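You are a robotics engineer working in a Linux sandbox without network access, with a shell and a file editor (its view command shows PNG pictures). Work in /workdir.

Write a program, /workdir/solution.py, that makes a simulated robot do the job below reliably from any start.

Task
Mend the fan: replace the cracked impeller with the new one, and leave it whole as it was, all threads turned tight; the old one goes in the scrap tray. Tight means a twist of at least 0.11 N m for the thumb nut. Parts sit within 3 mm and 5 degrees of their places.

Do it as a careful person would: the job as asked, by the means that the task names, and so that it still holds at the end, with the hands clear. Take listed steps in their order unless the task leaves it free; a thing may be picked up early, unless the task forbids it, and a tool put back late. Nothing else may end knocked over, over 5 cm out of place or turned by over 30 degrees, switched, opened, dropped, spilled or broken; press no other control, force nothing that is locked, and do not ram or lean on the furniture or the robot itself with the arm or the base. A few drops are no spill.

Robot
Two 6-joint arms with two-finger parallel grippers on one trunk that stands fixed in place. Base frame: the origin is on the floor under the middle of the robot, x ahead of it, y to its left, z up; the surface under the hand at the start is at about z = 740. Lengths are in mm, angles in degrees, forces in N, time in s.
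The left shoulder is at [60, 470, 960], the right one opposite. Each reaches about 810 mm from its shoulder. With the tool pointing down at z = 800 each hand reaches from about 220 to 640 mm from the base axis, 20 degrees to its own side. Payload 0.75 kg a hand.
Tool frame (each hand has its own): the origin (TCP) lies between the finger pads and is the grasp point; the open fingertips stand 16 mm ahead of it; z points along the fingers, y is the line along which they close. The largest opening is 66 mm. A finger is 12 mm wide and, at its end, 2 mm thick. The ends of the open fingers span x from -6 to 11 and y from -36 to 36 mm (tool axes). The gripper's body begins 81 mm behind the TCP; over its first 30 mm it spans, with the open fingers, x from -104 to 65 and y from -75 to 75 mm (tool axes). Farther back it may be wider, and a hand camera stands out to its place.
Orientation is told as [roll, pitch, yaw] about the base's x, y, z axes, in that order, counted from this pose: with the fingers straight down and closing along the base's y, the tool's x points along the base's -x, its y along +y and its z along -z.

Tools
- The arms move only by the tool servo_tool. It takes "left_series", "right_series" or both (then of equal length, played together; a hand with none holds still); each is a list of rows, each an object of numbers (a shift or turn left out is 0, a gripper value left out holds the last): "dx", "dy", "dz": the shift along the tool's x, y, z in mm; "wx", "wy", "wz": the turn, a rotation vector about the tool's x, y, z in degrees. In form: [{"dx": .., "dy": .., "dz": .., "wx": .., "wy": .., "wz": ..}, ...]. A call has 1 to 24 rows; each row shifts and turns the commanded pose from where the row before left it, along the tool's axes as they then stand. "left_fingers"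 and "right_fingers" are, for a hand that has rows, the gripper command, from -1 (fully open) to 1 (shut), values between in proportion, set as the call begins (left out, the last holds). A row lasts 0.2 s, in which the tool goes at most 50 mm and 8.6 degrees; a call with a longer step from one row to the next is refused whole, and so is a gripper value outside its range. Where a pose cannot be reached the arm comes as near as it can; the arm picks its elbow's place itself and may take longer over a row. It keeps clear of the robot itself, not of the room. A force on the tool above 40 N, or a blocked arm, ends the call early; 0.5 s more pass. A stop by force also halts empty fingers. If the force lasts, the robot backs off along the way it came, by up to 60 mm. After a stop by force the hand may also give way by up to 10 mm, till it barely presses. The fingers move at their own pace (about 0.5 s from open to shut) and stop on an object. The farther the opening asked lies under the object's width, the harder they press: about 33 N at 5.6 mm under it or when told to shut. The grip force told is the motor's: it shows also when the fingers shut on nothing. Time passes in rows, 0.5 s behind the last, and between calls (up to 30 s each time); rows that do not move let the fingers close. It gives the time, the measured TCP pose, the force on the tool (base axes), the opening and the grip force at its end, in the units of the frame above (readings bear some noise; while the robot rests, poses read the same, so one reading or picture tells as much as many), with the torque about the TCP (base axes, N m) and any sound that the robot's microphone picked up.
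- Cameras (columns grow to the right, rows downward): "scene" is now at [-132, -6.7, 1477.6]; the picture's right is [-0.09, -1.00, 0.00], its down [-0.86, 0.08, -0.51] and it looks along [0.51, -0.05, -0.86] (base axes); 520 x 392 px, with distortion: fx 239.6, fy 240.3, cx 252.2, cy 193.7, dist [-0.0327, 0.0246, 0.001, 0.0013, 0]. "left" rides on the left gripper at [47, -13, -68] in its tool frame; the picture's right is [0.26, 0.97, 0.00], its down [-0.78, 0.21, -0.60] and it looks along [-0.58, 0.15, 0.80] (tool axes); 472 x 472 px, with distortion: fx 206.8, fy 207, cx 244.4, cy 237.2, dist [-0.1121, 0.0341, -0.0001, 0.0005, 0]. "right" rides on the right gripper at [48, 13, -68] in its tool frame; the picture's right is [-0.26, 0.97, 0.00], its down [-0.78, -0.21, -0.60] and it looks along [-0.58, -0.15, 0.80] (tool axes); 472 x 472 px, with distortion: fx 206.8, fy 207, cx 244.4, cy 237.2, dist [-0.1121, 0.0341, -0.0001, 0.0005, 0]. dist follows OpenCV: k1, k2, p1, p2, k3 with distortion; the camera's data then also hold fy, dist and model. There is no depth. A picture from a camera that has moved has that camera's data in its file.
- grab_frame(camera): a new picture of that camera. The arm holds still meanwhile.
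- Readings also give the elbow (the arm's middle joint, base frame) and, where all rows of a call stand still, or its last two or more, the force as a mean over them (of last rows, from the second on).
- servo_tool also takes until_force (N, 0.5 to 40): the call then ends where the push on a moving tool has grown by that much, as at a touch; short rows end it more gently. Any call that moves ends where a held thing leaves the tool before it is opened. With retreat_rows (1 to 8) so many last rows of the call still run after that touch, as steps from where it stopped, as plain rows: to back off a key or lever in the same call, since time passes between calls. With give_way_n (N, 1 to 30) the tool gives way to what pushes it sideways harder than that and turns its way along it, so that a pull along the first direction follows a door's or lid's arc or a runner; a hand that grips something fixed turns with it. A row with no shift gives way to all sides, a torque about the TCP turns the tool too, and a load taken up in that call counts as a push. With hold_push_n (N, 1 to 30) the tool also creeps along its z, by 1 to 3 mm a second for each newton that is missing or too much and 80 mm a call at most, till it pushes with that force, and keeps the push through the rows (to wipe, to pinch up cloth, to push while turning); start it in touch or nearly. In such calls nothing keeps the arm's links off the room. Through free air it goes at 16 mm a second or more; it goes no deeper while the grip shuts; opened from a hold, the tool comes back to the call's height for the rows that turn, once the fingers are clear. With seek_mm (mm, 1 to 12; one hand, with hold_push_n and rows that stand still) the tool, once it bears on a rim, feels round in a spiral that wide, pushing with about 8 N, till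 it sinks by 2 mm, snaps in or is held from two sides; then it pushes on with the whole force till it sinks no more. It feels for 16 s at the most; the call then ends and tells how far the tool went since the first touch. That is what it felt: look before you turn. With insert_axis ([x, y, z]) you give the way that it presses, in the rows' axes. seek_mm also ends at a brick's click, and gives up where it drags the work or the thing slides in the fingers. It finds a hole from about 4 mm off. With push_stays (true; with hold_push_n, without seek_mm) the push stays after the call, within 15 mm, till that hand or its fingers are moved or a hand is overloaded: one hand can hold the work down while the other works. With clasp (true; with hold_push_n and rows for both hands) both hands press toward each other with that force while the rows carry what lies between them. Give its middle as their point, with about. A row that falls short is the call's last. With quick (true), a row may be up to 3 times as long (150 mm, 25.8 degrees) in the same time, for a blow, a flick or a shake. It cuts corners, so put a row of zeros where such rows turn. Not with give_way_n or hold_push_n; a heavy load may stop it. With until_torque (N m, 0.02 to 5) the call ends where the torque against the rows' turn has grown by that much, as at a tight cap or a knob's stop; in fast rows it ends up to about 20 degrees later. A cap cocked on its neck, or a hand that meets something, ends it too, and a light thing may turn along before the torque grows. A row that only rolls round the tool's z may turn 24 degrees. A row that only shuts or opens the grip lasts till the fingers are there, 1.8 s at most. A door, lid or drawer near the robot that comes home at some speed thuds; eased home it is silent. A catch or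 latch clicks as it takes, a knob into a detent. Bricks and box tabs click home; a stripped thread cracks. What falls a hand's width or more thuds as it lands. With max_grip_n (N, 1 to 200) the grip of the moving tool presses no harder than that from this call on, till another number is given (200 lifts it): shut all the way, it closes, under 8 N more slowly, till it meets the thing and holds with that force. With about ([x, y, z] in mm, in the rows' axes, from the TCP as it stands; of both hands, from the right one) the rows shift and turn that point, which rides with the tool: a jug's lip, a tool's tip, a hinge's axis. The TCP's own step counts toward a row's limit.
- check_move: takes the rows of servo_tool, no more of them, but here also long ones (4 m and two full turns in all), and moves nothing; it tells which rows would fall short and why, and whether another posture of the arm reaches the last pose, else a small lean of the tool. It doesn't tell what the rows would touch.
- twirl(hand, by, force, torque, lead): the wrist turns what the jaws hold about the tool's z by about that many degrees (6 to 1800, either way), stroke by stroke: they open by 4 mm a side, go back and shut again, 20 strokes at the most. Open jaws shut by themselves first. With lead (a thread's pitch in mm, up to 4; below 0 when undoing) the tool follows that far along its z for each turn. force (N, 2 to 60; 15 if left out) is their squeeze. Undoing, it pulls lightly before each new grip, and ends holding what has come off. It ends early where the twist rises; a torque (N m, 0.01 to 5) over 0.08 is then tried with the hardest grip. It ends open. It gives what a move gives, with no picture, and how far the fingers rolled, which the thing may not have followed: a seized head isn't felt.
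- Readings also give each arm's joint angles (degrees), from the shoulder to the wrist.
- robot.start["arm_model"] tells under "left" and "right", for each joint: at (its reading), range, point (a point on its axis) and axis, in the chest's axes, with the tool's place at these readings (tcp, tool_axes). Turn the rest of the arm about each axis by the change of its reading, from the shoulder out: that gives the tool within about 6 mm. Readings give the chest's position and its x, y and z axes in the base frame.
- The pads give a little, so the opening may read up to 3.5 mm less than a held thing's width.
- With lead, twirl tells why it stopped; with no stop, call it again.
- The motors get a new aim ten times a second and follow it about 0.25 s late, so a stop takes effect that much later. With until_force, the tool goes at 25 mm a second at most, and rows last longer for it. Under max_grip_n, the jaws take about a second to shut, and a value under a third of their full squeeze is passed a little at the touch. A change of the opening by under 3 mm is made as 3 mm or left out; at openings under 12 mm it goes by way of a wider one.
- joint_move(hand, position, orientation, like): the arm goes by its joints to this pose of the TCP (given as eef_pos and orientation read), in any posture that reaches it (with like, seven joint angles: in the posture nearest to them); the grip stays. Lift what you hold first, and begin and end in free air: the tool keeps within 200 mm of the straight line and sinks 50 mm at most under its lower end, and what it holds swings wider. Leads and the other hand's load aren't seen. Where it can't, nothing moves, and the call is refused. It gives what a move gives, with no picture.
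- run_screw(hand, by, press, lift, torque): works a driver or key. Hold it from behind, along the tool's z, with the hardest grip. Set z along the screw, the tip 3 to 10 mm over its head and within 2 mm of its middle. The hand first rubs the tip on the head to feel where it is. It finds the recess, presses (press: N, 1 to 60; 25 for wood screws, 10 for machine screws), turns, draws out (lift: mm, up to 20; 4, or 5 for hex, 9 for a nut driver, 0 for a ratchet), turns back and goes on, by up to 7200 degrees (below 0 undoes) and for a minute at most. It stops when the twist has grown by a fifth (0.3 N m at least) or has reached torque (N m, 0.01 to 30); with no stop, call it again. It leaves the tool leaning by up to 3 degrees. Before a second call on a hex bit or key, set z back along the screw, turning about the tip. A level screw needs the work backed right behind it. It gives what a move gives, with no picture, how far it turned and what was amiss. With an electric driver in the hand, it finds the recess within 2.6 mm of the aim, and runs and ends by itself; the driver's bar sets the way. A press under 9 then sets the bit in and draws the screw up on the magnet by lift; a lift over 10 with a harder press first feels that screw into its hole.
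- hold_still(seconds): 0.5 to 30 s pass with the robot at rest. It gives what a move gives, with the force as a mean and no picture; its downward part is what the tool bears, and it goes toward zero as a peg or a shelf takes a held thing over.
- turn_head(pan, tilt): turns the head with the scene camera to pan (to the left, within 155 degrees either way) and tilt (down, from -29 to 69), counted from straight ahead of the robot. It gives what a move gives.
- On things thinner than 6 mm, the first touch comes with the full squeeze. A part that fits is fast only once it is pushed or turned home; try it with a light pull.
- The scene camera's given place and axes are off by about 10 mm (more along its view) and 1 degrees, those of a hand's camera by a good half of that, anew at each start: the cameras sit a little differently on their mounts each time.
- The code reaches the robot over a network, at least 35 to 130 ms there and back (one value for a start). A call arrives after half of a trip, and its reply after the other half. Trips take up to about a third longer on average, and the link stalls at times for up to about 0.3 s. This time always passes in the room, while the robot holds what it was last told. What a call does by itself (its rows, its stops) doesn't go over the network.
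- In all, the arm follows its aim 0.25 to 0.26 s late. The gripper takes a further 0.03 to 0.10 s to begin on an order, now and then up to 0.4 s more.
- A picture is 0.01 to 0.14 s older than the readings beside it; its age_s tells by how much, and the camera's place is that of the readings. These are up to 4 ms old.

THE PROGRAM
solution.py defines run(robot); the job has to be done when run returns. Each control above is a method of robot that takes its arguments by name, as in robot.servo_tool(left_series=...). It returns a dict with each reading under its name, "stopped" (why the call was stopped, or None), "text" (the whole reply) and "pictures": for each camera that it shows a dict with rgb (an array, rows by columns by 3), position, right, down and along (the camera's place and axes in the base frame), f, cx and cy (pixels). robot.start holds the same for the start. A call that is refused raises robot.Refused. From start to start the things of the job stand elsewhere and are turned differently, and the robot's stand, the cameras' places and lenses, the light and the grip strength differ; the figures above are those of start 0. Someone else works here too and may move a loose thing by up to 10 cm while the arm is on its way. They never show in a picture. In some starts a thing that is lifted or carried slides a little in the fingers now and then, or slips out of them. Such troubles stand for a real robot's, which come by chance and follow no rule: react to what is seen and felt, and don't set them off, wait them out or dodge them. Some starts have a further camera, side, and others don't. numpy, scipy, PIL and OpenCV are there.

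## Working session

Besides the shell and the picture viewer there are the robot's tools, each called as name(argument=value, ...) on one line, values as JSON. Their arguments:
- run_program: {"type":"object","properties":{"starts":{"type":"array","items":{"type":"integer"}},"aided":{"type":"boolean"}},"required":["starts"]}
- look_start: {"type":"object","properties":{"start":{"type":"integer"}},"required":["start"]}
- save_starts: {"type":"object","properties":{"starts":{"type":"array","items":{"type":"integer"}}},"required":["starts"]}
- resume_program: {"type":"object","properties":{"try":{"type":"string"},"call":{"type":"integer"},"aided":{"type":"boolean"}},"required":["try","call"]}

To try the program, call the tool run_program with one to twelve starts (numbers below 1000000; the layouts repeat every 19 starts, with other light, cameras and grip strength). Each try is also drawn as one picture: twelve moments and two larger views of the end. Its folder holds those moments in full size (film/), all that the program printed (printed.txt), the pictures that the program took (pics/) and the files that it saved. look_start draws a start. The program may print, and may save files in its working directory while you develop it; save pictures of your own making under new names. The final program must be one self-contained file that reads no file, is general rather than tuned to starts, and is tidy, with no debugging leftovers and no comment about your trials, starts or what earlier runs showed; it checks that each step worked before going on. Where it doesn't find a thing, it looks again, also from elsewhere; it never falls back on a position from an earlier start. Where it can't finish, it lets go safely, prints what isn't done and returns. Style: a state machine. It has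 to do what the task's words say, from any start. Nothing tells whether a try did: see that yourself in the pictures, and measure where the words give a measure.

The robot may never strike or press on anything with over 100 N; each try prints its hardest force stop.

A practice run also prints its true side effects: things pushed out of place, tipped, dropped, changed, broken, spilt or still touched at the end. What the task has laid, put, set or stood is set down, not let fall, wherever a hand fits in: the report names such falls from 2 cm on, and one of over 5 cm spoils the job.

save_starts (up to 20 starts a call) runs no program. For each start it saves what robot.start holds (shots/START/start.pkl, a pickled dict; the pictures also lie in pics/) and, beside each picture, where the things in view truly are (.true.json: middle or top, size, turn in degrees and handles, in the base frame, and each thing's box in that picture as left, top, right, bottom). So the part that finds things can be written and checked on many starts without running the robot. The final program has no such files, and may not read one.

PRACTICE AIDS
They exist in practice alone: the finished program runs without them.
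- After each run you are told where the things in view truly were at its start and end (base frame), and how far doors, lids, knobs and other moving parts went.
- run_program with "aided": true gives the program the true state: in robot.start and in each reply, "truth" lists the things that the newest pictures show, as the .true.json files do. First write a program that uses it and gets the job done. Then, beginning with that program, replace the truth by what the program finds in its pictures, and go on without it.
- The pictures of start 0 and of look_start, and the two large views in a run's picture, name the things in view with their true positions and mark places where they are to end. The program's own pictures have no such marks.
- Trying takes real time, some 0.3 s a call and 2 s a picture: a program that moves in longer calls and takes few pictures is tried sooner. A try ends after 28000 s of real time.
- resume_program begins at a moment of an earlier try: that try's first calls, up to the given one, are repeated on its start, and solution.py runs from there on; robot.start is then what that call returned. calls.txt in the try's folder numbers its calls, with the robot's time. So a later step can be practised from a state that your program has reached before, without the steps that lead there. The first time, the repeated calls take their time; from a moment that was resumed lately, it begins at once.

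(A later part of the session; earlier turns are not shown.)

```bash
cd /workdir/dev && cat src/d_arm.py src/e_bench.py
```

```text
# ---------------------------------------------------------------- arms

STIFFNESS = np.array([100.0, 250.0, 270.0, 20.0, 110.0, 9.0])
PLAY = np.array([0.15, 0.8, 0.33, 0.12, 0.08, 0.06])
OFFSET_SPREAD = np.array([1.0, 1.0, 1.0, 2.5, 2.5, 3.0])
OFFSET_DRIFT = np.array([0.1, 0.2, 0.3, 0.3, 0.3, 0.2])
ROW_KEYS = ('dx', 'dy', 'dz', 'wx', 'wy', 'wz')


class Stopped(Trouble):
    """The robot ended a move early."""


class Arm:
    """One arm.

    q are the joint angles as read and aim those commanded. A joint trails its aim by its sag plus or minus its
    play; both are learned in free air. offset is what the hand camera finds the readings to be off by.
    """

    def __init__(self, robot, side):
        self.robot, self.side, self.other = robot, side, None
        self.read(robot.start)
        self.aim = self.q.copy()
        self.mount = inv(tool_at(side, self.q)) @ camera_pose(robot.start['pictures'][side])
        self.offset = np.zeros(6)
        self.cov = np.diag(np.r_[OFFSET_SPREAD, 1, 1, 1] ** 2)
        self.trail = np.c_[np.zeros(6), PLAY]
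        self.trail_cov = np.tile(np.diag([0.5, 0.1]) ** 2, (6, 1, 1))
        self.load = self.held = None
        self.heard = ''

    def read(self, reply):
        side = self.side
        R = Rotation.from_euler('xyz', reply[side + '_orientation'], degrees=True).as_matrix() @ DOWN
        self.q = joints_for(side, frame(reply[side + '_eef_pos'], R), reply[side + '_joint angles'][4])
        self.width = reply[side + '_width']
        self.force = np.array(reply[side + '_force'], float)
        self.torque = np.array(reply[side + '_torque'], float)

    @property
    def pose(self):
        return tool_at(self.side, self.q + self.offset)

    @property
    def load_pose(self):
        return self.pose @ self.held

    def send(self, aims, **options):
        poses = [tool_at(self.side, q) for q in [self.aim, *aims]]
        rows = [dict(zip(ROW_KEYS, map(float, twist_of(inv(a) @ b)))) for a, b in zip(poses, poses[1:])]
        for i in range(0, len(rows), 24):
            reply = self.robot.servo_tool(**{self.side + '_series': rows[i:i + 24]}, **options)
            self.aim = aims[i:i + 24][-1]
            self.heard += ' '.join(part for part in reply['text'].split('\n') if part.startswith('heard'))
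            for arm in (self, self.other):
                arm.read(reply)
                if reply['stopped'] or abs(arm.felt_sag() - arm.trail[:, 0])[:3].max() > 1.3:
                    note(resync=(arm.side, arm.felt_sag() - arm.trail[:, 0]))
                    arm.aim = arm.aim - arm.felt_sag() + arm.trail[:, 0]
            if reply['stopped']:
                raise Stopped(reply['stopped'].split(';')[0])
            if 'would meet' in reply['text']:
                raise Trouble('the %s arm would meet the robot' % self.side)

    def ramp(self, aim, rows, **options):
        self.send(list(np.linspace(self.aim, aim, rows + 1)[1:]), **options)

    def path(self, T, step):
        """Joint angles along the straight line to T; the last joint turns evenly, within its range."""
        here, start = self.pose, self.q + self.offset
        goal, slip = joints_for(self.side, T), start - joints_for(self.side, here)
        swing = np.degrees(np.arccos(np.clip(here[:3, 2] @ T[:3, 2], -1, 1)))
        spin = abs(goal - start)[[0, 3, 5]].sum()
        n = int(np.ceil(max(1, norm(T[:3, 3] - here[:3, 3]) / step, np.hypot(swing, spin) / 6.0)))
        path = []
        for t in np.arange(1, n + 1) / n:
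            axis = here[:3, 2] + t * (T[:3, 2] - here[:3, 2])
            R = Rotation.align_vectors([axis], [here[:3, 2]])[0].as_matrix() @ here[:3, :3]
            q = joints_for(self.side, frame(here[:3, 3] + t * (T[:3, 3] - here[:3, 3]), R)) + (1 - t) * slip
            q[5] = start[5] + t * (goal[5] - start[5])
            path.append(q - self.offset)
        return path

    def move(self, T, step=25.0, free=True):
        """Go straight to T, leading each joint by its play, and leave the joints unloaded there."""
        before, q = self.q.copy(), self.q.copy()
        lead, way, aims = self.aim - self.q, np.zeros(6), []
        for goal in self.path(T, step):
            moving = abs(goal - q) > 0.03
            way[moving] = np.sign(goal - q)[moving]
            lead[moving] = (self.trail[:, 0] + way * self.trail[:, 1])[moving]
            q[moving] = goal[moving]
            aims.append(q + lead)
        self.send(aims + [aims[-1]] * 3 + [q + self.trail[:, 0]])
        went = norm(self.q - before)
        self.trail_cov += np.diag([0.04 + 0.01 * went, 0.005 + 0.001 * went]) ** 2
        self.cov[:6, :6] += np.diag(OFFSET_DRIFT ** 2) * min(went, 60.0) / 30.0
        for j, sag in enumerate(self.felt_sag()):
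            self.learn(j, 0, sag, 0.25)
            if free and way[j]:
                self.learn(j, way[j], aims[-1][j] - self.q[j], 0.2)
        note(goal=T, pose=self.pose, trail=self.trail.copy())

    def strain(self, wrench):
        """How far each joint yields to a force and a torque (N mm) at the TCP."""
        return np.degrees(forward(self.side, self.q)[1].T @ wrench / 1000 / STIFFNESS)

    def felt_sag(self):
        """How far each aim lies from its joint, beyond what the motor's torque accounts for."""
        weight = self.load.weight if self.load else 0
        return self.aim - self.q + self.strain(np.r_[self.force + (0, 0, weight), 1000 * self.torque])

    def learn(self, joint, way, lag, noise):
        h, cov, trail = np.array([1.0, way]), self.trail_cov[joint], self.trail[joint]
        gain = cov @ h / (h @ cov @ h + noise ** 2)
        trail += gain * np.clip(lag - h @ trail, -0.8, 0.8)
        trail[1] = np.clip(trail[1], 0.4 * PLAY[joint], 1.8 * PLAY[joint])
        cov -= np.outer(gain, h @ cov)

    def settle(self, T, across=0.8, along=1.5, point=(0, 0, TIP), tries=8):
        """Correct until the given point of the tool is where T wants it, across and along the vertical."""
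        for _ in range(tries):
            miss = apply(self.pose, point) - apply(T, point)
            if norm(miss[:2]) < across and abs(miss[2]) < along and norm(turn_of((inv(T) @ self.pose)[:3, :3])) < 1.0:
                return
            self.move(T, 10.0)

    def lower(self, T, lag=2.5, step=2.0):
        """Go down to T in short steps; True where something stopped the hand first."""
        for z in np.r_[np.arange(self.pose[2, 3] - step, T[2, 3], -step), T[2, 3]]:
            for _ in range(3):
                self.move(raised(T, z - T[2, 3]), free=False)
                if self.pose[2, 3] < z + lag:
                    break
            else:
                return True
        return False

    def fingers(self, width):
        self.send([self.aim] * 4, **{self.side + '_fingers': float(np.clip(1 - width / 33.0, -1, 1))})

    def push(self, force, at=(0, 0, 0)):
        """Add to the force that the tool puts on what it touches."""
        self.ramp(self.aim + self.strain(np.r_[force, np.cross(self.pose[:3, :3] @ np.array(at, float), force)]), 3)

    def press(self, newtons, at=(0, 0, TIP)):
        """Bear straight down with about that force."""
        for _ in range(10):
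            missing = self.force - (0, 0, newtons)
            if abs(missing[2]) < 2.5 and norm(missing[:2]) < 7:
                return True
            self.push(np.clip(missing * (0.5, 0.5, 0.8), -9, 9), at)
        return abs(self.force[2] - newtons) < 6

    def slacken(self):
        self.ramp(self.q + self.trail[:, 0], 3)

    def roll(self, angle, pace=20.0, **options):
        """Turn the last joint alone to that angle."""
        self.ramp(np.r_[self.aim[:5], angle], int(abs(angle - self.aim[5]) / pace) + 1, **options)

    def look(self):
        view = View(self.robot.grab_frame(camera=self.side)['pictures'][self.side])
        view.blockers = moved(inv(self.mount), finger_solids(self.width))
        view.blockers += moved(inv(self.pose @ self.mount) @ self.other.pose, finger_solids(self.other.width) + GRIPPER_BODY)
        note(q=self.q.copy(), offset=self.offset.copy(), mount=self.mount, width=self.width, side=self.side)
        return view

    def calibrate(self):
        """Find how the hand camera sits on its mount, from the open fingers in its picture."""
        view = self.look()
        view.blockers = []
        edges, img, given = finger_edges(self.width), view.shade('brightest'), inv(self.mount)
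        shifts = grid(15, 1.0, np.arange(-20, 21, 4)) @ given[:3, :3]
        rough = given @ search(view, np.log(img + 8), given, lambda eye: edges, shifts, gap=3, cap=0.6)
        x, _, share = fit(view, img, lambda x: twist(x) @ given, lambda eye: edges, np.diag([5, 5, 5, 0.4, 0.4, 0.4]) ** 2,
                          twist_of(rough @ self.mount), (6, 3, 2, 1.5))
        note(share=share)
        if share < 0.6:
            return False
        self.mount = inv(twist(x) @ given)
        return True

    def track(self, view, thing, slack, least=0.55):
        """Refine both the pose of a resting thing and the arm's offset; slack is how far the thing may be off."""
        cov = self.cov.copy()
        if slack:
            cov[6:], cov[:, 6:] = 0, 0
        cov[6:, 6:] += np.eye(3) * max(slack, 0.2) ** 2
        guess, img, start = thing.pose, view.shade(thing.shade), np.zeros(9)

        def shifted(x):
            return flat(x[6], x[7]) @ guess @ flat(0, 0, 0, x[8])

        def place(x):
            return inv(tool_at(self.side, self.q + self.offset + x[:6]) @ self.mount) @ shifted(x)
        span = 2 * slack + 6
        yaws = thing.yaws if slack > 3 else (0,)
        heights = np.arange(-8, 9, 4) if slack > 6 else (0,)
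        rough = search(view, img, place(start), thing.edges, grid(span, max(1.0, span / 14), heights), yaws)
        start[:6] = np.degrees(np.linalg.solve(forward(self.side, self.q)[1], (0, 0, -rough[2, 3], 0, 0, 0)))
        start[6:] = *(guess[:2, :2] @ rough[:2, 3]), yaw_of(rough)
        x, cov, share = fit(view, img, place, thing.edges, cov, start, (6, 4, 3, 2, 1.5) if slack > 2 else (3, 2, 1.5))
        note(share=share, x=x, obj=shifted(x), name=thing.name)
        if share < least:
            return False
        thing.pose, self.offset, self.cov = shifted(x), self.offset + x[:6], cov
        return True

    def gauge(self, view):
        """Refine how the load sits in the fingers, then let it hide what lies behind it."""
        load, img = self.load, view.shade(self.load.shade)
        grip = frame((0, 0, load.top - load.depth / 2))

        def held(x):
            return self.held @ grip @ twist(x) @ inv(grip)
        shifts = grid(2, 1.0, np.arange(-8, 2.1, 1.0))
        rough = search(view, img, inv(self.mount) @ self.held, load.edges, shifts)
        x, _, share = fit(view, img, lambda x: inv(self.mount) @ held(x), load.edges,
                          np.diag([1.0, 1.0, 2.0, 1.5, 1.5, 1.5]) ** 2, twist_of(rough), (3, 2, 1.5))
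        note(gauge=(share, x))
        if share > 0.45:
            self.held = held(x)
        view.blockers += moved(inv(self.mount) @ self.held, load.solids)
        return share > 0.45


# ---------------------------------------------------------------- finding, taking and putting down

CLEAR_Z = TABLE_Z + 120
STAND_X = 200.0
NEAR_HOLD, FAR_HOLD = (60.5, 40.5), (70.0, 52.0)
HOLD_LEAN, HOLD_ROLL = 33.0, 160.0
DIAGONAL = 33.8


class Bench:
    """The two arms, the things on the table, and the handling that all steps share."""

    def __init__(self, robot):
        self.robot = robot
        self.left, self.right = Arm(robot, 'left'), Arm(robot, 'right')
        self.left.other, self.right.other = self.right, self.left
        self.tray = Thing('scrap tray', (80, 80), 25, 'pale', 0.6)
        self.fan = Thing('fan', (110, 75), 89, 'pale', 0.55, closed_fan_edges, 'blue', (), 32, 13, range(-9, 10, 3), 4.0)
        self.guard = Thing('guard', (63.5,), 56, 'pale', 0.4, guard_edges, 'blue', GUARD_SOLIDS, 32, 13, range(-15, 15, 3), 0.5)
        self.nut = Thing('thumb nut', (13,), 14, 'dark', 0.35, nut_edges, 'brightest', NUT_SOLIDS, 25, 9.5)
        self.old = Thing('cracked impeller', (48,), 32, 'yellow', 0.3, hub_edges, 'red', IMPELLER_SOLIDS, 26, 11)
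        self.new = Thing('new impeller', (48,), 32, 'blue', 0.35, hub_edges, 'blue', IMPELLER_SOLIDS, 26, 11)
        self.things = (self.tray, self.fan, self.guard, self.nut, self.old, self.new)
        self.guard.on_fan = self.nut.on_fan = self.old.on_fan = True
        self.holding = False
        self.fan_way = []
        self.scene_error = np.eye(4)

    def on_table(self, but=None):
        return [t for t in self.things
                if t.pose is not None and not t.on_fan and t not in (but, self.left.load, self.right.load)]

    def set_guard(self, on):
        self.guard.on_fan = on
        self.fan.edges, self.fan.top = (closed_fan_edges, 89) if on else (open_fan_edges, 64)

    def seat(self, height):
        return raised(self.fan.pose, height)

    # seeing

    def spot(self, view, camera, thing, within=None):
        """Find a thing roughly by its colour and outline, anywhere or near its last place."""
        top = TopView(view, camera, min(0.7 * thing.top, 12 if thing is self.fan else 20))
        for other in self.on_table(but=thing):
            if thing.colour in ('pale', 'dark') and not (thing is self.tray and other is self.old):
                top.blank(other.pose, np.add(other.half, 0 if len(other.half) == 2 else 6))
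        allowed = top.xy[..., 0] < (700 if thing.colour == 'pale' else 800)
        if within:
            allowed &= norm(top.xy - thing.pose[:2, 3], axis=-1) < within
        period = {self.fan: 180, self.tray: 90}.get(thing, 1)
        score, pose = top.best(thing.colour, thing.half, np.arange(0, period, 5), allowed)
        note(spot=(thing.name, score, pose))
        if score < thing.least_score:
            return False
        yaw = 0.0 if thing.pose is None else yaw_of(thing.pose)
        thing.pose = flat(*pose[:3, 3], yaw + (wrap(yaw_of(pose) - yaw, period) if period > 1 else 0))
        return True

    def survey(self, things):
        """Look for things with the scene camera, the arms out of its way."""
        self.rest(self.right)
        self.rest(self.left)
        for pan, tilt in ((0, 55), (-15, 48), (15, 48)):
            self.robot.turn_head(pan=pan, tilt=tilt)
            view = View(self.robot.grab_frame(camera='scene')['pictures']['scene'])
            things = [t for t in things if not self.spot(view, self.scene_error @ view.pose, t)]
            if not things:
                return
        raise Trouble('the %s is not to be seen' % things[0].name)

    def find(self, arm, thing):
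        """Bring an empty hand over a thing on the table and locate it."""
        for attempt in range(6):
            if attempt == 3:
                self.survey([thing])
            last = thing.pose
            above = last[:3, 3] + (0, 0, thing.top + (150 if thing.edges is None else 70) + 50 * (attempt % 3 == 2))
            self.travel(arm, reaching(arm.side, above, (0, 0, 70)[attempt % 3]), opening=66)
            view = arm.look()
            if self.spot(view, arm.pose @ arm.mount, thing, 170) and apart(last, thing.pose) < 45:
                if thing.edges is None or arm.track(view, thing, 5):
                    return view
        raise Trouble('the %s was not found' % thing.name)

    def watch(self, arm, thing, slack=2.0):
        """Look again at a thing that is close below the hand, and at what the hand holds."""
        view = arm.look()
        if arm.load and not arm.gauge(view):
            raise Trouble('the %s does not sit in the fingers as it should' % arm.load.name)
        if not (arm.track(view, thing, slack) or arm.track(view, thing, 10)):
            raise Trouble('the %s is not where it was' % thing.name)
        return view

    # moving

    def clear_height(self, arm, T):
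        """How high the TCP has to be for the hand and its load to pass over what lies on the way to T."""
        if not arm.load:
            return CLEAR_Z + TIP
        way = np.linspace(arm.load_pose[:2, 3], (T @ arm.held)[:2, 3], 40)
        reach = max(arm.load.half[0], 40) + 20
        top = max([t.top for t in self.on_table() if t.gap(way).min() < reach], default=5)
        return TABLE_Z + top + 10 + arm.pose[2, 3] - arm.load_pose[2, 3]

    def travel(self, arm, T, opening=None):
        """Go to T: up, across and down."""
        if apart(arm.pose, T) > 20:
            z = self.clear_height(arm, T)
            if arm.pose[2, 3] < z - 3:
                arm.move(raised(arm.pose, z - arm.pose[2, 3]), 12)
            if T[2, 3] < z:
                arm.move(raised(T, z - T[2, 3]))
        arm.move(T, 25 if apart(arm.pose, T) > 20 else 12)
        if opening is not None and abs(arm.width - opening) > 3:
            arm.fingers(opening)
        self.check_load(arm)

    def rest(self, arm):
        if arm is self.left:
            self.stop_holding()
        place = SHOULDER[arm.side] * (1, 1.02, 1) + (340, 0, -25)
        if norm(apply(arm.pose, (0, 0, TIP)) - place) > 40:
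            self.travel(arm, pointing(place, 0, 20))

    def check_load(self, arm):
        if arm.load and arm.width < arm.load.width - 7:
            raise Trouble('the %s slipped out of the fingers' % arm.load.name)

    # taking and putting

    def grasp_for(self, side, thing, poses, across=2.5):
        """Lean and tool pose, in the thing's axes, of the most upright grasp that reaches all its poses."""
        tip = apply(poses[0], (0, 0, thing.top - thing.depth))
        for lean in range(0, 46, 2):
            for swing in sorted(range(-50, 51, 10), key=abs):
                grasp = inv(poses[0]) @ pointing(tip, heading_to(side, tip) + swing, lean, 0, across)
                if all(stretch(side, raised(pose, dz) @ grasp) < EASY_STRETCH for pose in poses for dz in (0, 30)):
                    return lean, grasp
        return 90, None

    def grip(self, arm, thing, grasp, height=None):
        """Shut the fingers on a thing on the table, or on a part of the fan that sits at that height."""
        if grasp is None:
            raise Trouble('the %s is out of reach' % thing.name)

        def target():
            return (thing.pose if height is None else self.seat(height)) @ grasp
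        seen = thing if height is None else self.fan
        self.travel(arm, raised(target(), thing.depth + 22), opening=thing.width + 20)
        self.watch(arm, seen, 3)
        arm.settle(raised(target(), thing.depth + 6), across=1.5, along=3)
        if arm.lower(raised(target(), 1), lag=3.5, step=6):
            raise Trouble('the fingers landed on something at the %s' % thing.name)
        self.watch(arm, seen, 1 if height is not None else 0)
        arm.settle(target(), along=1.2)
        thing.pose = target() @ inv(grasp)
        self.shut_on(arm, thing)

    def shut_on(self, arm, thing):
        arm.fingers(0)
        if not thing.width - 5 < arm.width < thing.width + 2:
            raise Trouble('the fingers did not get hold of the %s' % thing.name)

    def carry(self, arm, thing):
        """From here on the gripped thing rides with the hand."""
        held = inv(arm.pose) @ thing.pose
        arm.load, arm.held = thing, frame((0, -apply(held, (0, 0, thing.top - thing.depth / 2))[1], 0)) @ held
        thing.on_fan = False

    def pick_up(self, arm, thing, grasp):
        self.grip(arm, thing, grasp)
        self.carry(arm, thing)
        arm.move(raised(arm.pose, 16), 4, free=False)
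        self.check_load(arm)

    def facing(self, arm, source, p):
        """The pose at p for a round thing, turned as far as the arm swings from source to there."""
        swing = heading_to(arm.side, p) - heading_to(arm.side, source[:3, 3])
        return flat(*p, yaw_of(source) + swing)

    def put_down(self, arm, pose):
        """Set the load down at pose and let go."""
        self.travel(arm, raised(pose, 14) @ inv(arm.held))
        arm.settle(raised(pose, 10) @ inv(arm.held), across=1.5, along=3, tries=4)
        landed = arm.lower(raised(pose, -15) @ inv(arm.held))
        self.check_load(arm)
        if not landed:
            raise Trouble('the %s found nothing to stand on' % arm.load.name)
        self.let_go(arm)

    def let_go(self, arm):
        """Open the fingers where they are and lift them clear."""
        load = arm.load
        if load:
            load.pose = flat(*arm.load_pose[:2, 3], TABLE_Z, yaw_of(arm.load_pose))
        arm.load = None
        arm.slacken()
        arm.fingers(min(arm.width + 18, 66))
        arm.slacken()
        arm.move(raised(arm.pose, 35), 8, free=False)

    def free_spot(self, arm, thing, near):
        """A place on the table for a round thing, well within the arm's reach and clear of the others."""
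        xy = grid(600, 10)[:, :2]
        reach = norm(xy - SHOULDER[arm.side][:2], axis=1)
        gaps = [t.gap(xy) for t in self.on_table(but=thing)] + [footprint_gap(pose, self.fan.half, xy) for pose in self.fan_way]
        own_side = (xy[:, 1] - self.fan.pose[1, 3]) * np.sign(SHOULDER[arm.side][1])
        room = np.min(gaps + [xy[:, 0] - STAND_X, 720 - xy[:, 0], 620 - abs(xy[:, 1]), own_side], 0)
        cost = norm(xy - near[:2, 3], axis=1) + 12 * np.maximum(max(thing.half[0], 30) + 55 - room, 0)
        cost += 20 * np.maximum(abs(reach - 440) - 100, 0)
        return np.r_[xy[cost.argmin()], TABLE_Z]

    def park(self, arm):
        here = arm.load_pose
        self.put_down(arm, self.facing(arm, here, self.free_spot(arm, arm.load, here)))

    # holding the housing down

    def hold_pose(self, corner):
        """The left hand's pose for pressing on the plate, on the diagonal that points to its shoulder."""
        to_shoulder = apply(inv(self.fan.pose), SHOULDER['left'])
        tip = apply(self.fan.pose, (*(np.sign(to_shoulder[:2]) * corner), PLATE_TOP + 3))
        return pointing(tip, heading_to('left', tip), HOLD_LEAN, HOLD_ROLL, 3.3)

    def hold_fan(self, corner, newtons):
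        """Press the housing onto the table with the left fingertips."""
        arm = self.left

        def backed_off(distance):
            return self.hold_pose(corner) @ frame((0, 0, -distance))
        if self.holding:
            arm.slacken()
            arm.move(arm.pose @ frame((0, 0, -15)), 5, free=False)
        else:
            self.travel(arm, raised(self.hold_pose(corner), 115), opening=0)
            self.watch(arm, self.fan, 6)
            arm.move(backed_off(50), 12)
        self.holding = True
        arm.move(backed_off(14), 8)
        arm.settle(raised(self.hold_pose(corner), 8), across=1.5, along=3, tries=5)
        landed = arm.lower(raised(self.hold_pose(corner), -12), lag=3.0, step=3.0)
        if not landed or abs(arm.pose[2, 3] - self.hold_pose(corner)[2, 3]) > 7 or not arm.press(newtons):
            raise Trouble('the left hand does not bear on the plate')

    def stop_holding(self):
        if self.holding:
            self.holding = False
            self.left.slacken()
            self.left.move(self.left.pose @ frame((0, 0, -60)), 10, free=False)
```

```bash
cd /workdir/dev && cat src/a_math.py src/b_vision.py src/c_models.py; cat wrap.py; cat sm.py
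```

```text
"""Mend the fan: the right hand works, the left hand holds the housing and scraps the old impeller.

Lengths are in mm, angles in degrees, forces in N. Poses are 4 x 4 matrices in the base frame.
"""
from contextlib import suppress

import cv2
import numpy as np
from numpy.linalg import inv, norm
from scipy.ndimage import gaussian_filter, gaussian_filter1d, map_coordinates
from scipy.spatial import ConvexHull
from scipy.spatial.transform import Rotation

TABLE_Z = 740.0


class Trouble(Exception):
    """A step did not work; the state that raised it is tried again."""


# ---------------------------------------------------------------- poses

def turn(vector):
    return Rotation.from_rotvec(np.array(vector, float), degrees=True).as_matrix()


def turn_of(R):
    return Rotation.from_matrix(R).as_rotvec(degrees=True)


def frame(p=(0, 0, 0), R=None):
    T = np.eye(4)
    T[:3, 3] = p
    if R is not None:
        T[:3, :3] = R
    return T


def flat(x, y, z=0.0, yaw=0.0):
    return frame((x, y, z), turn((0, 0, yaw)))


def twist(v):
    return frame(v[:3], turn(v[3:]))


def twist_of(T):
    return np.r_[T[:3, 3], turn_of(T[:3, :3])]


def apply(T, X):
    return np.asarray(X, float) @ T[:3, :3].T + T[:3, 3]


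def raised(T, dz):
    return frame((0, 0, dz)) @ T


def bearing(v):
    return np.degrees(np.arctan2(v[1], v[0]))


def yaw_of(T):
    return bearing(T[:, 0])


def tilt_of(T):
    return np.degrees(np.arccos(np.clip(T[2, 2], -1, 1)))


def apart(A, B):
    return norm(A[:2, 3] - B[:2, 3])


def wrap(angle, period=360.0):
    return (angle + period / 2) % period - period / 2


def between(A, B, t):
    """The level pose that lies the share t of the way from A to B."""
    return flat(*(A[:3, 3] + t * (B[:3, 3] - A[:3, 3])), yaw_of(A) + t * wrap(yaw_of(B) - yaw_of(A)))


# ---------------------------------------------------------------- arm geometry

SHOULDER = {'left': np.array([60.0, 470.0, 960.0]), 'right': np.array([60.0, -470.0, 960.0])}
MIRROR = {'left': np.array([-1, 1, 1, -1, 1, -1]), 'right': np.ones(6)}
UPPER_ARM, UPPER_RISE, FOREARM, WRIST = 305.84, 78.78, 300.0, 200.0
LINKS = ((2, (0, 0, 0)), (1, (59.5, 0, 300.0)), (1, (FOREARM, 0, 0)), (0, (0, 0, 0)), (1, (0, 0, 0)), (0, (WRIST, 0, 0)))
TOOL_ON_WRIST = np.array([[0.0, 0, 1], [0, 1, 0], [-1, 0, 0]])
DOWN = np.diag([-1.0, 1.0, -1.0])
TIP = 15.5
EASY_STRETCH = 582.0


def forward(side, q):
    """Tool pose and Jacobian (per radian) at the joint angles q."""
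    T, axes, points = frame(SHOULDER[side]), [], []
    for angle, (axis, link) in zip(q * MIRROR[side] - (0, 0, 90, 0, 0, 0), LINKS):
        axes.append(T[:3, axis])
        points.append(T[:3, 3])
        T = T @ frame(R=turn(np.eye(3)[axis] * angle)) @ frame(link)
    axes = np.array(axes) * MIRROR[side][:, None]
    return T @ frame(R=TOOL_ON_WRIST), np.vstack([np.cross(axes, T[:3, 3] - np.array(points)).T, axes.T])


def tool_at(side, q):
    return forward(side, q)[0]


def joints_for(side, T, fourth=0.0):
    """Joint angles for the tool pose T; where a straight wrist leaves the fourth open, it stays near the one given."""
    wrist = apply(T, (0, 0, -WRIST)) - SHOULDER[side]
    d = min(norm(wrist), UPPER_ARM + FOREARM - 0.5)
    rise = bearing((norm(wrist[:2]), wrist[2]))
    upper = rise + np.degrees(np.arccos((UPPER_ARM ** 2 + d * d - FOREARM ** 2) / (2 * UPPER_ARM * d)))
    fore = rise - np.degrees(np.arccos((FOREARM ** 2 + d * d - UPPER_ARM ** 2) / (2 * FOREARM * d)))
    R = (turn((0, 0, bearing(wrist))) @ turn((0, -fore, 0))).T @ T[:3, :3] @ TOOL_ON_WRIST.T
    spin = fourth * MIRROR[side][3]
    _, aside, under = turn((-spin, 0, 0)) @ R[:, 0]
    spin += bearing((under ** 2 + 4e-4, -aside * under))
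    R = turn((-spin, 0, 0)) @ R
    bend = bearing((R[0, 0], -R[2, 0]))
    roll = bearing((turn((0, -bend, 0)) @ R)[1:, 1])
    return np.array([bearing(wrist), UPPER_RISE - upper, 90 - fore - UPPER_RISE + upper, spin, bend, roll]) * MIRROR[side]


def stretch(side, T):
    return norm(apply(T, (0, 0, -WRIST)) - SHOULDER[side])


def heading_to(side, p):
    return bearing(np.asarray(p)[:2] - SHOULDER[side][:2])


def pointing(tip, heading, lean=0.0, roll=0.0, across=2.5):
    """Tool pose with the fingertips at tip, leaning from the vertical so that they point towards heading."""
    R = turn((0, 0, heading)) @ turn((0, -lean, 0)) @ DOWN @ turn((0, 0, roll))
    return frame(tip, R) @ frame((-across, 0, -TIP))


def reaching(side, tip, roll=0.0):
    """The most upright tool pose with which the arm has its fingertips at tip."""
    for lean in range(0, 60, 2):
        T = pointing(tip, heading_to(side, tip), lean, roll)
        if stretch(side, T) < EASY_STRETCH:
            return T
    raise Trouble('a place is out of reach')


# ---------------------------------------------------------------- pictures

def sample(img, uv):
    return map_coordinates(img, [uv[..., 1], uv[..., 0]], order=1, mode='nearest')


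def camera_pose(picture):
    u, _, vt = np.linalg.svd(np.array([picture['right'], picture['down'], picture['along']], float).T)
    return frame(picture['position'], u @ vt)


class View:
    """A picture with its lens; blockers are convex solids, in camera axes, that hide what lies behind them."""

    def __init__(self, picture):
        self.rgb = gaussian_filter(np.asarray(picture['rgb'], np.float32), (0.7, 0.7, 0))
        self.size = np.array(self.rgb.shape[1::-1])
        self.focal = np.array([picture['f'], picture.get('fy', picture['f'])], float)
        self.centre = np.array([picture['cx'], picture['cy']], float)
        self.dist = np.array(picture.get('dist', np.zeros(5)), float)
        self.pose = camera_pose(picture)
        self.blockers = []

    def shade(self, name):
        return self.rgb.max(2) if name == 'brightest' else self.rgb[..., ('red', 'green', 'blue').index(name)]

    def distortion(self, xy):
        k1, k2, p1, p2, k3 = self.dist
        x, y = xy[..., 0], xy[..., 1]
        r2 = x * x + y * y
        gain = 1 + r2 * (k1 + r2 * (k2 + r2 * k3))
        shift = np.stack([2 * p1 * x * y + p2 * (r2 + 2 * x * x), p1 * (r2 + 2 * y * y) + 2 * p2 * x * y], -1)
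        return gain[..., None], shift

    def project(self, X):
        xy = X[..., :2] / np.maximum(X[..., 2:], 1.0)
        gain, shift = self.distortion(xy)
        return (xy * gain + shift) * self.focal + self.centre

    def rays(self, uv):
        xy = seen = (np.asarray(uv, float) - self.centre) / self.focal
        for _ in range(12):
            gain, shift = self.distortion(xy)
            xy = (seen - shift) / gain
        return np.concatenate([xy, np.ones_like(xy[..., :1])], -1)

    def shows(self, X):
        """Which of the points (camera axes) lie in the picture and in front of the blockers."""
        uv = self.project(X)
        inside = (X[..., 2] > 0.45 * norm(X, axis=-1)) & ((uv > 3) & (uv < self.size - 4)).all(-1)
        inside[inside] = ~blocked(np.zeros(3), X[inside], self.blockers)
        return inside


# An edge model is an array of rows (point, direction, sign); the sign tells which side is the brighter, 0 for either.

def line(a, b, n, sign=0):
    a, b = np.array(a, float), np.array(b, float)
    return np.c_[np.linspace(a, b, n), np.tile((b - a) / norm(b - a), (n, 1)), np.full(n, sign)]


def ring(r, z, n, sign=0, at=(0, 0)):
    a = np.arange(n) * 2 * np.pi / n
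    c, s = np.cos(a), np.sin(a)
    return np.c_[at[0] + r * c, at[1] + r * s, np.full(n, z), -s, c, 0 * a, np.full(n, sign)]


def arc(eye, near, r, z, n, sign):
    """The part of a ring on an upright drum that faces the eye, or the part that faces away."""
    edges = ring(r, z, n, sign)
    facing = edges[:, :2] @ eye[:2] / r - r
    return edges[facing > 3 if near else facing < 0]


def solid(points, grow=0.0):
    planes = np.unique(ConvexHull(np.array(points, float)).equations.round(6), axis=0)
    planes[:, 3] -= grow
    return planes


def box(xs, ys, zs):
    return solid([(x, y, z) for x in xs for y in ys for z in zs])


def drum(*levels):
    return solid(np.vstack([ring(r, z, 16)[:, :3] for r, z in levels]))


def moved(T, solids):
    return [planes @ inv(T) for planes in solids]


def blocked(eye, X, solids):
    hidden = np.zeros(len(X), bool)
    for planes in solids:
        slope = (X - eye) @ planes[:, :3].T
        t = -(planes[:, :3] @ eye + planes[:, 3]) / np.where(abs(slope) < 1e-9, 1e-9, slope)
        enter = np.where(slope < -1e-9, t, 0.0).max(1)
        leave = np.where(slope > -1e-9, t, 1.0).min(1)
        hidden |= np.maximum(enter, 0) < np.minimum(leave, 1.0)
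    return hidden


def outline(view, T, edges):
    """Where the edges of a thing at T (camera axes) lie in the picture, and their normals there."""
    X = apply(T, edges[:, :3])
    uv = view.project(X)
    along = view.project(X + 0.1 * edges[:, 3:6] @ T[:3, :3].T) - uv
    along /= norm(along, axis=1)[:, None] + 1e-12
    return X, uv, np.c_[-along[:, 1], along[:, 0]]


def snap(img, uv, normal, sign, reach):
    """Distance along each normal to the best step in brightness, and its strength."""
    s = np.arange(-reach - 0.5, reach + 0.51, 0.25)
    profile = sample(img, uv[:, None] + normal[:, None] * s[None, :, None])
    slope = 4 * gaussian_filter1d(profile, 2, axis=1, order=1, mode='nearest')
    slope = np.where(sign[:, None] == 0, abs(slope), slope * sign[:, None])
    peak = np.zeros_like(slope, bool)
    peak[:, 3:-3] = (slope[:, 3:-3] >= slope[:, 2:-4]) & (slope[:, 3:-3] > slope[:, 4:-2])
    k = np.clip((slope * peak * (1 - 0.4 * (s / reach) ** 2)).argmax(1), 1, len(s) - 2)
    i = np.arange(len(uv))
    a, b, c = slope[i, k - 1], slope[i, k], slope[i, k + 1]
    return s[k] + 0.25 * np.clip(0.5 * (a - c) / (a - 2 * b + c - 1e-9), -1, 1), b * peak[i, k]


def fit(view, img, place, model, cov, start, reaches=(4, 3, 2, 1.5)):
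    """Fit the numbers x of the pose place(x) to the picture: x, its covariance and the share of edges found."""
    x, prior = np.array(start, float), inv(cov)
    for reach in reaches:
        T = place(x)
        edges = model(inv(T)[:3, 3])
        edges = edges[view.shows(apply(T, edges[:, :3]))]
        if len(edges) < 12:
            return x, cov, 0.0
        _, uv, normal = outline(view, T, edges)
        off, strength = snap(img, uv, normal, edges[:, 6], reach)
        J = np.stack([((view.project(apply(place(x + d), edges[:, :3])) - uv) * normal).sum(1) / 0.01
                      for d in np.eye(len(x)) * 0.01], 1)
        step = np.zeros(len(x))
        for scale in np.geomspace(reach * 0.7, max(0.3, reach * 0.15), 5):
            weight = (strength > 1.2) / (1 + ((off - J @ step) / scale) ** 2) ** 2 / max(scale, 0.5) ** 2 * 0.5
            info = J.T @ (J * weight[:, None]) + prior
            step = np.linalg.solve(info, J.T @ (weight * off) - prior @ x)
        x = x + step
    good = (abs(off - J @ step) < 0.8) & (strength > 1.2)
    note(fit=(uv, good))
    return x, inv(info), float(good.mean())


def search(view, img, T, model, shifts, yaws=(0,), gap=2.0, cap=15.0):
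    """The shift and yaw, in the thing's own axes, at which its edges suit the picture best."""
    best = (-np.inf, None)
    for yaw in yaws:
        turned = T @ flat(0, 0, 0, yaw)
        edges = model(inv(turned)[:3, 3])
        edges = edges[view.shows(apply(turned, edges[:, :3]))]
        X, _, normal = outline(view, turned, edges)
        uv = view.project(X[None] + (shifts @ T[:3, :3].T)[:, None])
        step = sample(img, uv + gap * normal) - sample(img, uv - gap * normal)
        step = np.clip(np.where(edges[:, 6] == 0, 0.3 * abs(step), step * edges[:, 6]), -cap, cap)
        score = step.sum(1) / max(len(edges), 1)
        if score.max() > best[0]:
            best = (score.max(), flat(*shifts[score.argmax()], yaw))
    return best[1]


def grid(span, step, heights=(0,)):
    side = np.arange(-span, span + 0.01, step)
    return np.array([(x, y, z) for x in side for y in side for z in heights], float)


def footprint_gap(pose, half, xy):
    """Distance of points from a box (two half sides) or a disc (one radius) that stands at pose."""
    local = (np.asarray(xy)[..., :2] - pose[:2, 3]) @ pose[:2, :2]
    if len(half) == 1:
        return norm(local, axis=-1) - half[0]
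    d = abs(local) - half
    return norm(np.maximum(d, 0), axis=-1) + np.minimum(d.max(-1), 0)


class TopView:
    """A picture laid flat on a level plane, with maps of the colours that differ from the table's."""
    CELL = 3.0

    def __init__(self, view, camera, height):
        self.xy = np.stack(np.meshgrid(np.arange(205, 900, self.CELL), np.arange(-660, 640, self.CELL), indexing='ij'), -1)
        X = apply(inv(camera), np.dstack([self.xy, np.full(self.xy.shape[:2], TABLE_Z + height)]))
        self.seen = view.shows(X)
        rgb = np.log(cv2.remap(view.rgb, view.project(X).astype(np.float32), None, cv2.INTER_LINEAR) + 6)
        cool, green, light = rgb[..., 2] - rgb[..., 0], rgb[..., 1] - rgb[..., 0], rgb[..., 0]
        table = self.seen & (self.xy[..., 0] < 720)
        if not table.any():
            raise Trouble('the table is not in view')
        wood = table & (cool <= np.median(cool[table]))
        cool, green, light = (c - np.median(c[wood]) for c in (cool, green, light))

        def ramp(v, a, b):
            return np.clip((v - a) / (b - a), 0, 1)
        grey = ramp(cool, 0.2, 0.4) * ramp(cool, 1.15, 0.95)
        yellow = ramp(green - 0.45 * cool, 0.1, 0.18) * ramp(cool, 0.35, 0.2)
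        self.maps = {'pale': np.maximum(grey * ramp(light, -0.9, -0.6), yellow), 'dark': grey * ramp(light, -0.1, -0.35),
                     'blue': ramp(cool, 0.95, 1.2), 'yellow': yellow}

    def blank(self, pose, half):
        self.seen &= footprint_gap(pose, half, self.xy) > 12

    def best(self, colour, half, yaws, allowed):
        """Score and pose of the footprint that the colour fills best while it leaves a band around it empty."""
        band = 10 + 0.15 * half[0]
        n = int((norm(half) + band) / self.CELL) + 1
        cells = np.stack(np.meshgrid(*[np.arange(-n, n + 1) * self.CELL] * 2, indexing='ij'), -1)
        filled = self.maps[colour] * self.seen

        def share(kernel, least):
            kernel = (kernel / kernel.sum()).astype(np.float32)
            of, seen = (cv2.filter2D(m.astype(np.float32), -1, kernel, borderType=cv2.BORDER_CONSTANT) for m in (filled, self.seen))
            return of / np.maximum(seen, least)
        best = (0.0, None)
        for yaw in yaws:
            gap = footprint_gap(flat(0, 0, 0, yaw), half, cells)
            score = (share(gap < 0, 0.7) - share((gap > self.CELL) & (gap < band), 0.3)) * allowed
            k = np.unravel_index(score.argmax(), score.shape)
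            if score[k] > best[0]:
                best = (float(score[k]), flat(*self.xy[k], TABLE_Z, yaw))
        return best


# ---------------------------------------------------------------- the fingers and the things

FINGER_LINES = (((8.9, 2.73, 14.0), (13.81, 12.96, -10.0), 14, 1), ((6.5, -0.1, 16.3), (0.0, 0.05, 14.75), 5, -1),
                ((-2.29, 0.3, 12.0), (-17.77, 4.6, -30.0), 18, -1))
FINGER_TIP = [(8.4, 0, 16.5), (-1.5, 0, 14.5), (8.4, 2, 16.5), (-1.5, 2, 14.5),
              (17, 19, -25), (-17, 19, -25), (18, 4.5, -30), (-18, 4.5, -30)]
FINGER_ROOT = [(x, y, z) for x in (-20, 20) for y, z in ((5, -32), (16, -26), (38, -27), (48, -37), (56, -75), (9, -75))]
GRIPPER_BODY = [box((-22, 22), (-77, 77), (-112, -58)), box((0, 67), (-35, 35), (-100, -60)),
                box((-106, 0), (-24, 24), (-137, -93)), box((-38, 38), (-38, 38), (-230, -100))]


def finger_edges(width):
    return np.vstack([line(*((np.array(p) + (0, width / 2, 0)) * (1, s, 1) for p in (a, b)), n, -sign * s)
                      for s in (1, -1) for a, b, n, sign in FINGER_LINES])


def finger_solids(width):
    return [solid((np.array(points) + (0, width / 2, 0)) * (1, s, 1), 1.2)
            for s in (1, -1) for points in (FINGER_TIP, FINGER_ROOT)]


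PLATE_TOP, FLANGE_TOP, SHROUD_TOP, SHAFT_TOP = 7.0, 29.7, 39.8, 56.0
IMPELLER_SEAT, NUT_SEAT, GUARD_SEAT = 18.0, 50.0, 33.0
HOUSING_SOLIDS = [box((s * 105.7, s * 110.5), (-75.5, 75.5), (4, FLANGE_TOP - 0.5)) for s in (1, -1)] + [drum((60, 7), (60, 40))]
GUARD_SOLIDS = [drum((65, 0), (65, 10), (56, 31), (17, 42)), drum((16.5, 38), (16.5, 56))]
GUARD_DOME = [drum((56, 10), (56, 31), (17, 42))]
GUARD_WIRES = np.vstack([ring(r, z, 24)[1::2] for r, z in ((27.3, 36.5), (39.2, 33.1), (52.1, 30.0))]
                        + [line((*33 * way, 34.7), (*46 * way, 31.0), 2) for way in ring(1, 0, 12)[:, :2]])
NUT_SOLIDS = [drum((13.5, 0), (13.5, 14))]
IMPELLER_SOLIDS = [drum((54, 0), (54, 19)), drum((14, 0), (14, 32))]


def plate_edges(eye, solids):
    edges = [ring(7.1, 8.7, 14, 1, (sx * 92.2, sy * 60.15)) for sx in (1, -1) for sy in (1, -1)]
    for s in (1, -1):
        z = PLATE_TOP - (3 if s * eye[1] > 75 else 0.2)
        edges += [line((s * 100, s * 75, z), (-s * 100, s * 75, z), 30, -1),
                  line((s * 110, -s * 72, FLANGE_TOP), (s * 110, s * 72, FLANGE_TOP), 20, -1),
                  line((s * 106.3, -s * 72, FLANGE_TOP), (s * 106.3, s * 72, FLANGE_TOP), 12, 1)]
    edges = np.vstack(edges)
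    return edges[~blocked(eye, edges[:, :3], HOUSING_SOLIDS + solids)]


def lifted(edges, dz):
    return edges + (0, 0, dz, 0, 0, 0, 0)


def knob_edges(eye):
    return np.vstack([arc(eye, True, 14.1, 56, 36, -1), arc(eye, False, 16.1, 53.3, 36, -1)])


def open_fan_edges(eye):
    return np.vstack([plate_edges(eye, []), ring(55.5, SHROUD_TOP, 60, 1)])


def closed_fan_edges(eye):
    guard = np.vstack([knob_edges(eye), arc(eye, False, 63.8, 10, 40, 0)])
    return np.vstack([plate_edges(eye, moved(frame((0, 0, GUARD_SEAT)), GUARD_SOLIDS)), lifted(guard, GUARD_SEAT)])


def guard_edges(eye):
    far = arc(eye, False, 63.8, 10, 60, 0)
    far = far[~blocked(eye, far[:, :3], GUARD_DOME)]
    wires = GUARD_WIRES[~blocked(eye, GUARD_WIRES[:, :3], GUARD_SOLIDS[1:])]
    side = np.cross(wires[:, 3:6], wires[:, :3] - eye)
    side = np.c_[1.1 * side / norm(side, axis=1)[:, None], np.zeros((len(side), 4))]
    return np.vstack([knob_edges(eye), far, arc(eye, True, 63.6, 0, 60, 0), wires + side, wires - side])


def nut_edges(eye):
    return np.vstack([ring(3.3, 14, 16, 1), arc(eye, False, 12.55, 13.6, 36, 1), arc(eye, True, 12.4, 0.2, 36, 1)])


def hub_edges(eye):
    return np.vstack([ring(3.6, 32, 16, 1), arc(eye, True, 12.85, 32, 36, -1), arc(eye, False, 12.85, 32, 36, 0)])


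class Thing:
    """What is known of a thing; its pose is that of the middle of its underside."""

    def __init__(self, name, half, top, colour, least_score, edges=None, shade='blue', solids=(), width=0.0, depth=0.0,
                 yaws=(0,), weight=0.0):
        self.name, self.half, self.top, self.weight = name, half, top, weight
        self.colour, self.least_score = colour, least_score
        self.edges, self.shade, self.solids, self.yaws = edges, shade, list(solids), yaws
        self.width, self.depth = width, depth
        self.pose = None
        self.on_fan = False

    def gap(self, xy):
        return footprint_gap(self.pose, self.half, xy)


import pickle, time, traceback, sys, copy, base64
_LOG = []
def _snapshot(job):
    plain = lambda o: {k: copy.deepcopy(v) for k, v in vars(o).items() if isinstance(v, (np.ndarray, float, int, bool, str, type(None)))}
    return dict(job=plain(job), arms=[plain(a) for a in (job.left, job.right)], things=[plain(t) for t in job.things])
def note(**kw):
    if 'state' in kw: kw['snap'] = _snapshot(sys._getframe(1).f_locals['job'])
    if _LOG: _LOG[-1][3].setdefault('n', []).append(kw)
    if 'trouble' in kw:
        print('   at call', len(_LOG) - 1)
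        if sum('trouble' in k for e in _LOG for k in e[3].get('n', [])) >= MAX_TROUBLE: raise SystemExit
    if kw.get('state') == STOP_AT: raise SystemExit
class Logged:
    def __init__(self, robot):
        self.r = robot; self.start = robot.start; self.Refused = robot.Refused; _LOG.clear(); _LOG.append(('start', {}, robot.start, {}))
        if 'RESUME' in globals():
            self.start = dict(RESUME['start'])
    def __getattr__(self, name):
        def call(**kw):
            t = time.process_time(); x = getattr(self.r, name)(**kw); _LOG.append((name, kw, x, {'cpu': t})); return x
        return call
if 'RESUME_B64' in globals():
    RESUME = pickle.loads(base64.b64decode(RESUME_B64))
    def look_around(self):
        s = RESUME['snap']; vars(self).update(s['job'])
        for o, d in zip((self.left, self.right) + self.things, s['arms'] + s['things']): vars(o).update(d)
        self.set_guard(self.guard.on_fan); self.calibrated = {self.left, self.right}
        return getattr(self, RESUME['state'])
    Job.look_around = look_around
_run = run
def run(robot):
    t0 = time.time()
    try: _run(Logged(robot))
    except SystemExit: pass
    except Exception: print(traceback.format_exc()[-700:])
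    finally:
        pickle.dump(_LOG, open('log.pkl', 'wb')); print('real', round(time.time() - t0), 'calls', len(_LOG) - 1, 'cpu', round(time.process_time()))
# one-line summaries of runs
from lg import *
import os
for d in sorted(glob.glob(f'/workdir/runs/{sys.argv[1]}_start*'),key=lambda s:int(s.split('start')[-1])):
    if len(sys.argv)>2 and d.split('start')[-1] not in sys.argv[2:]: continue
    L=load(os.path.basename(d)); out=[]; low=[]
    for i,(name,kw,r,nt) in enumerate(L):
        for l in r.get('text','').split('\n'):
            if l.startswith('heard'): out.append(f'[{i}:{l[7:30]}]')
        for n in nt.get('n',[]):
            if 'state' in n: out.append(f"|{n['state'][:9]}@{i}")
            if 'pull' in n: pull=n['pull']; out=[o for k,o in enumerate(out) if not(o.startswith('pull') and k==len(out)-1)]+[f'pull{pull:.0f}']
            if 'insert' in n: out.append(f"ins{n['insert'][1]:.1f}")
            if 'down' in n: out.append(f"dn{n['down']:.1f}")
            if 'twist' in n: out.append(f"tw{n['twist'][0]:.2f}")
            if 'pushed' in n: out.append(f"p{n['pushed'][0]:.0f}N/{n['pushed'][1]:.1f}")
            if 'resync' in n and not r.get('stopped') and norm(n['resync'][1][:3])>2.5: low.append(f"{i}:sync")
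            if 'trouble' in n: out.append(f"!!{i}:{n['trouble'][:50]}")
            if 'rise' in n and n['rise'][0]==6: out.append(f"r{n['rise'][1]:.1f}")
            if 'share' in n and n['share']<0.62: low.append(f"{i}:{n.get('name','cal')[:3]}{n['share']:.2f}")
            if 'gauge' in n and n['gauge'][0]<0.55: low.append(f"{i}:g{n['gauge'][0]:.2f}")
            if 'gauge' in n and norm(n['gauge'][1][:3])>2: low.append(f"{i}:slid{n['gauge'][1].round(1)}")
            if 'height' in n and n['height'][1]<0.55: low.append(f"{i}:h{n['height'][1]:.2f}")
    print(d.split('/')[-1],*out,'LOW',*low)
```

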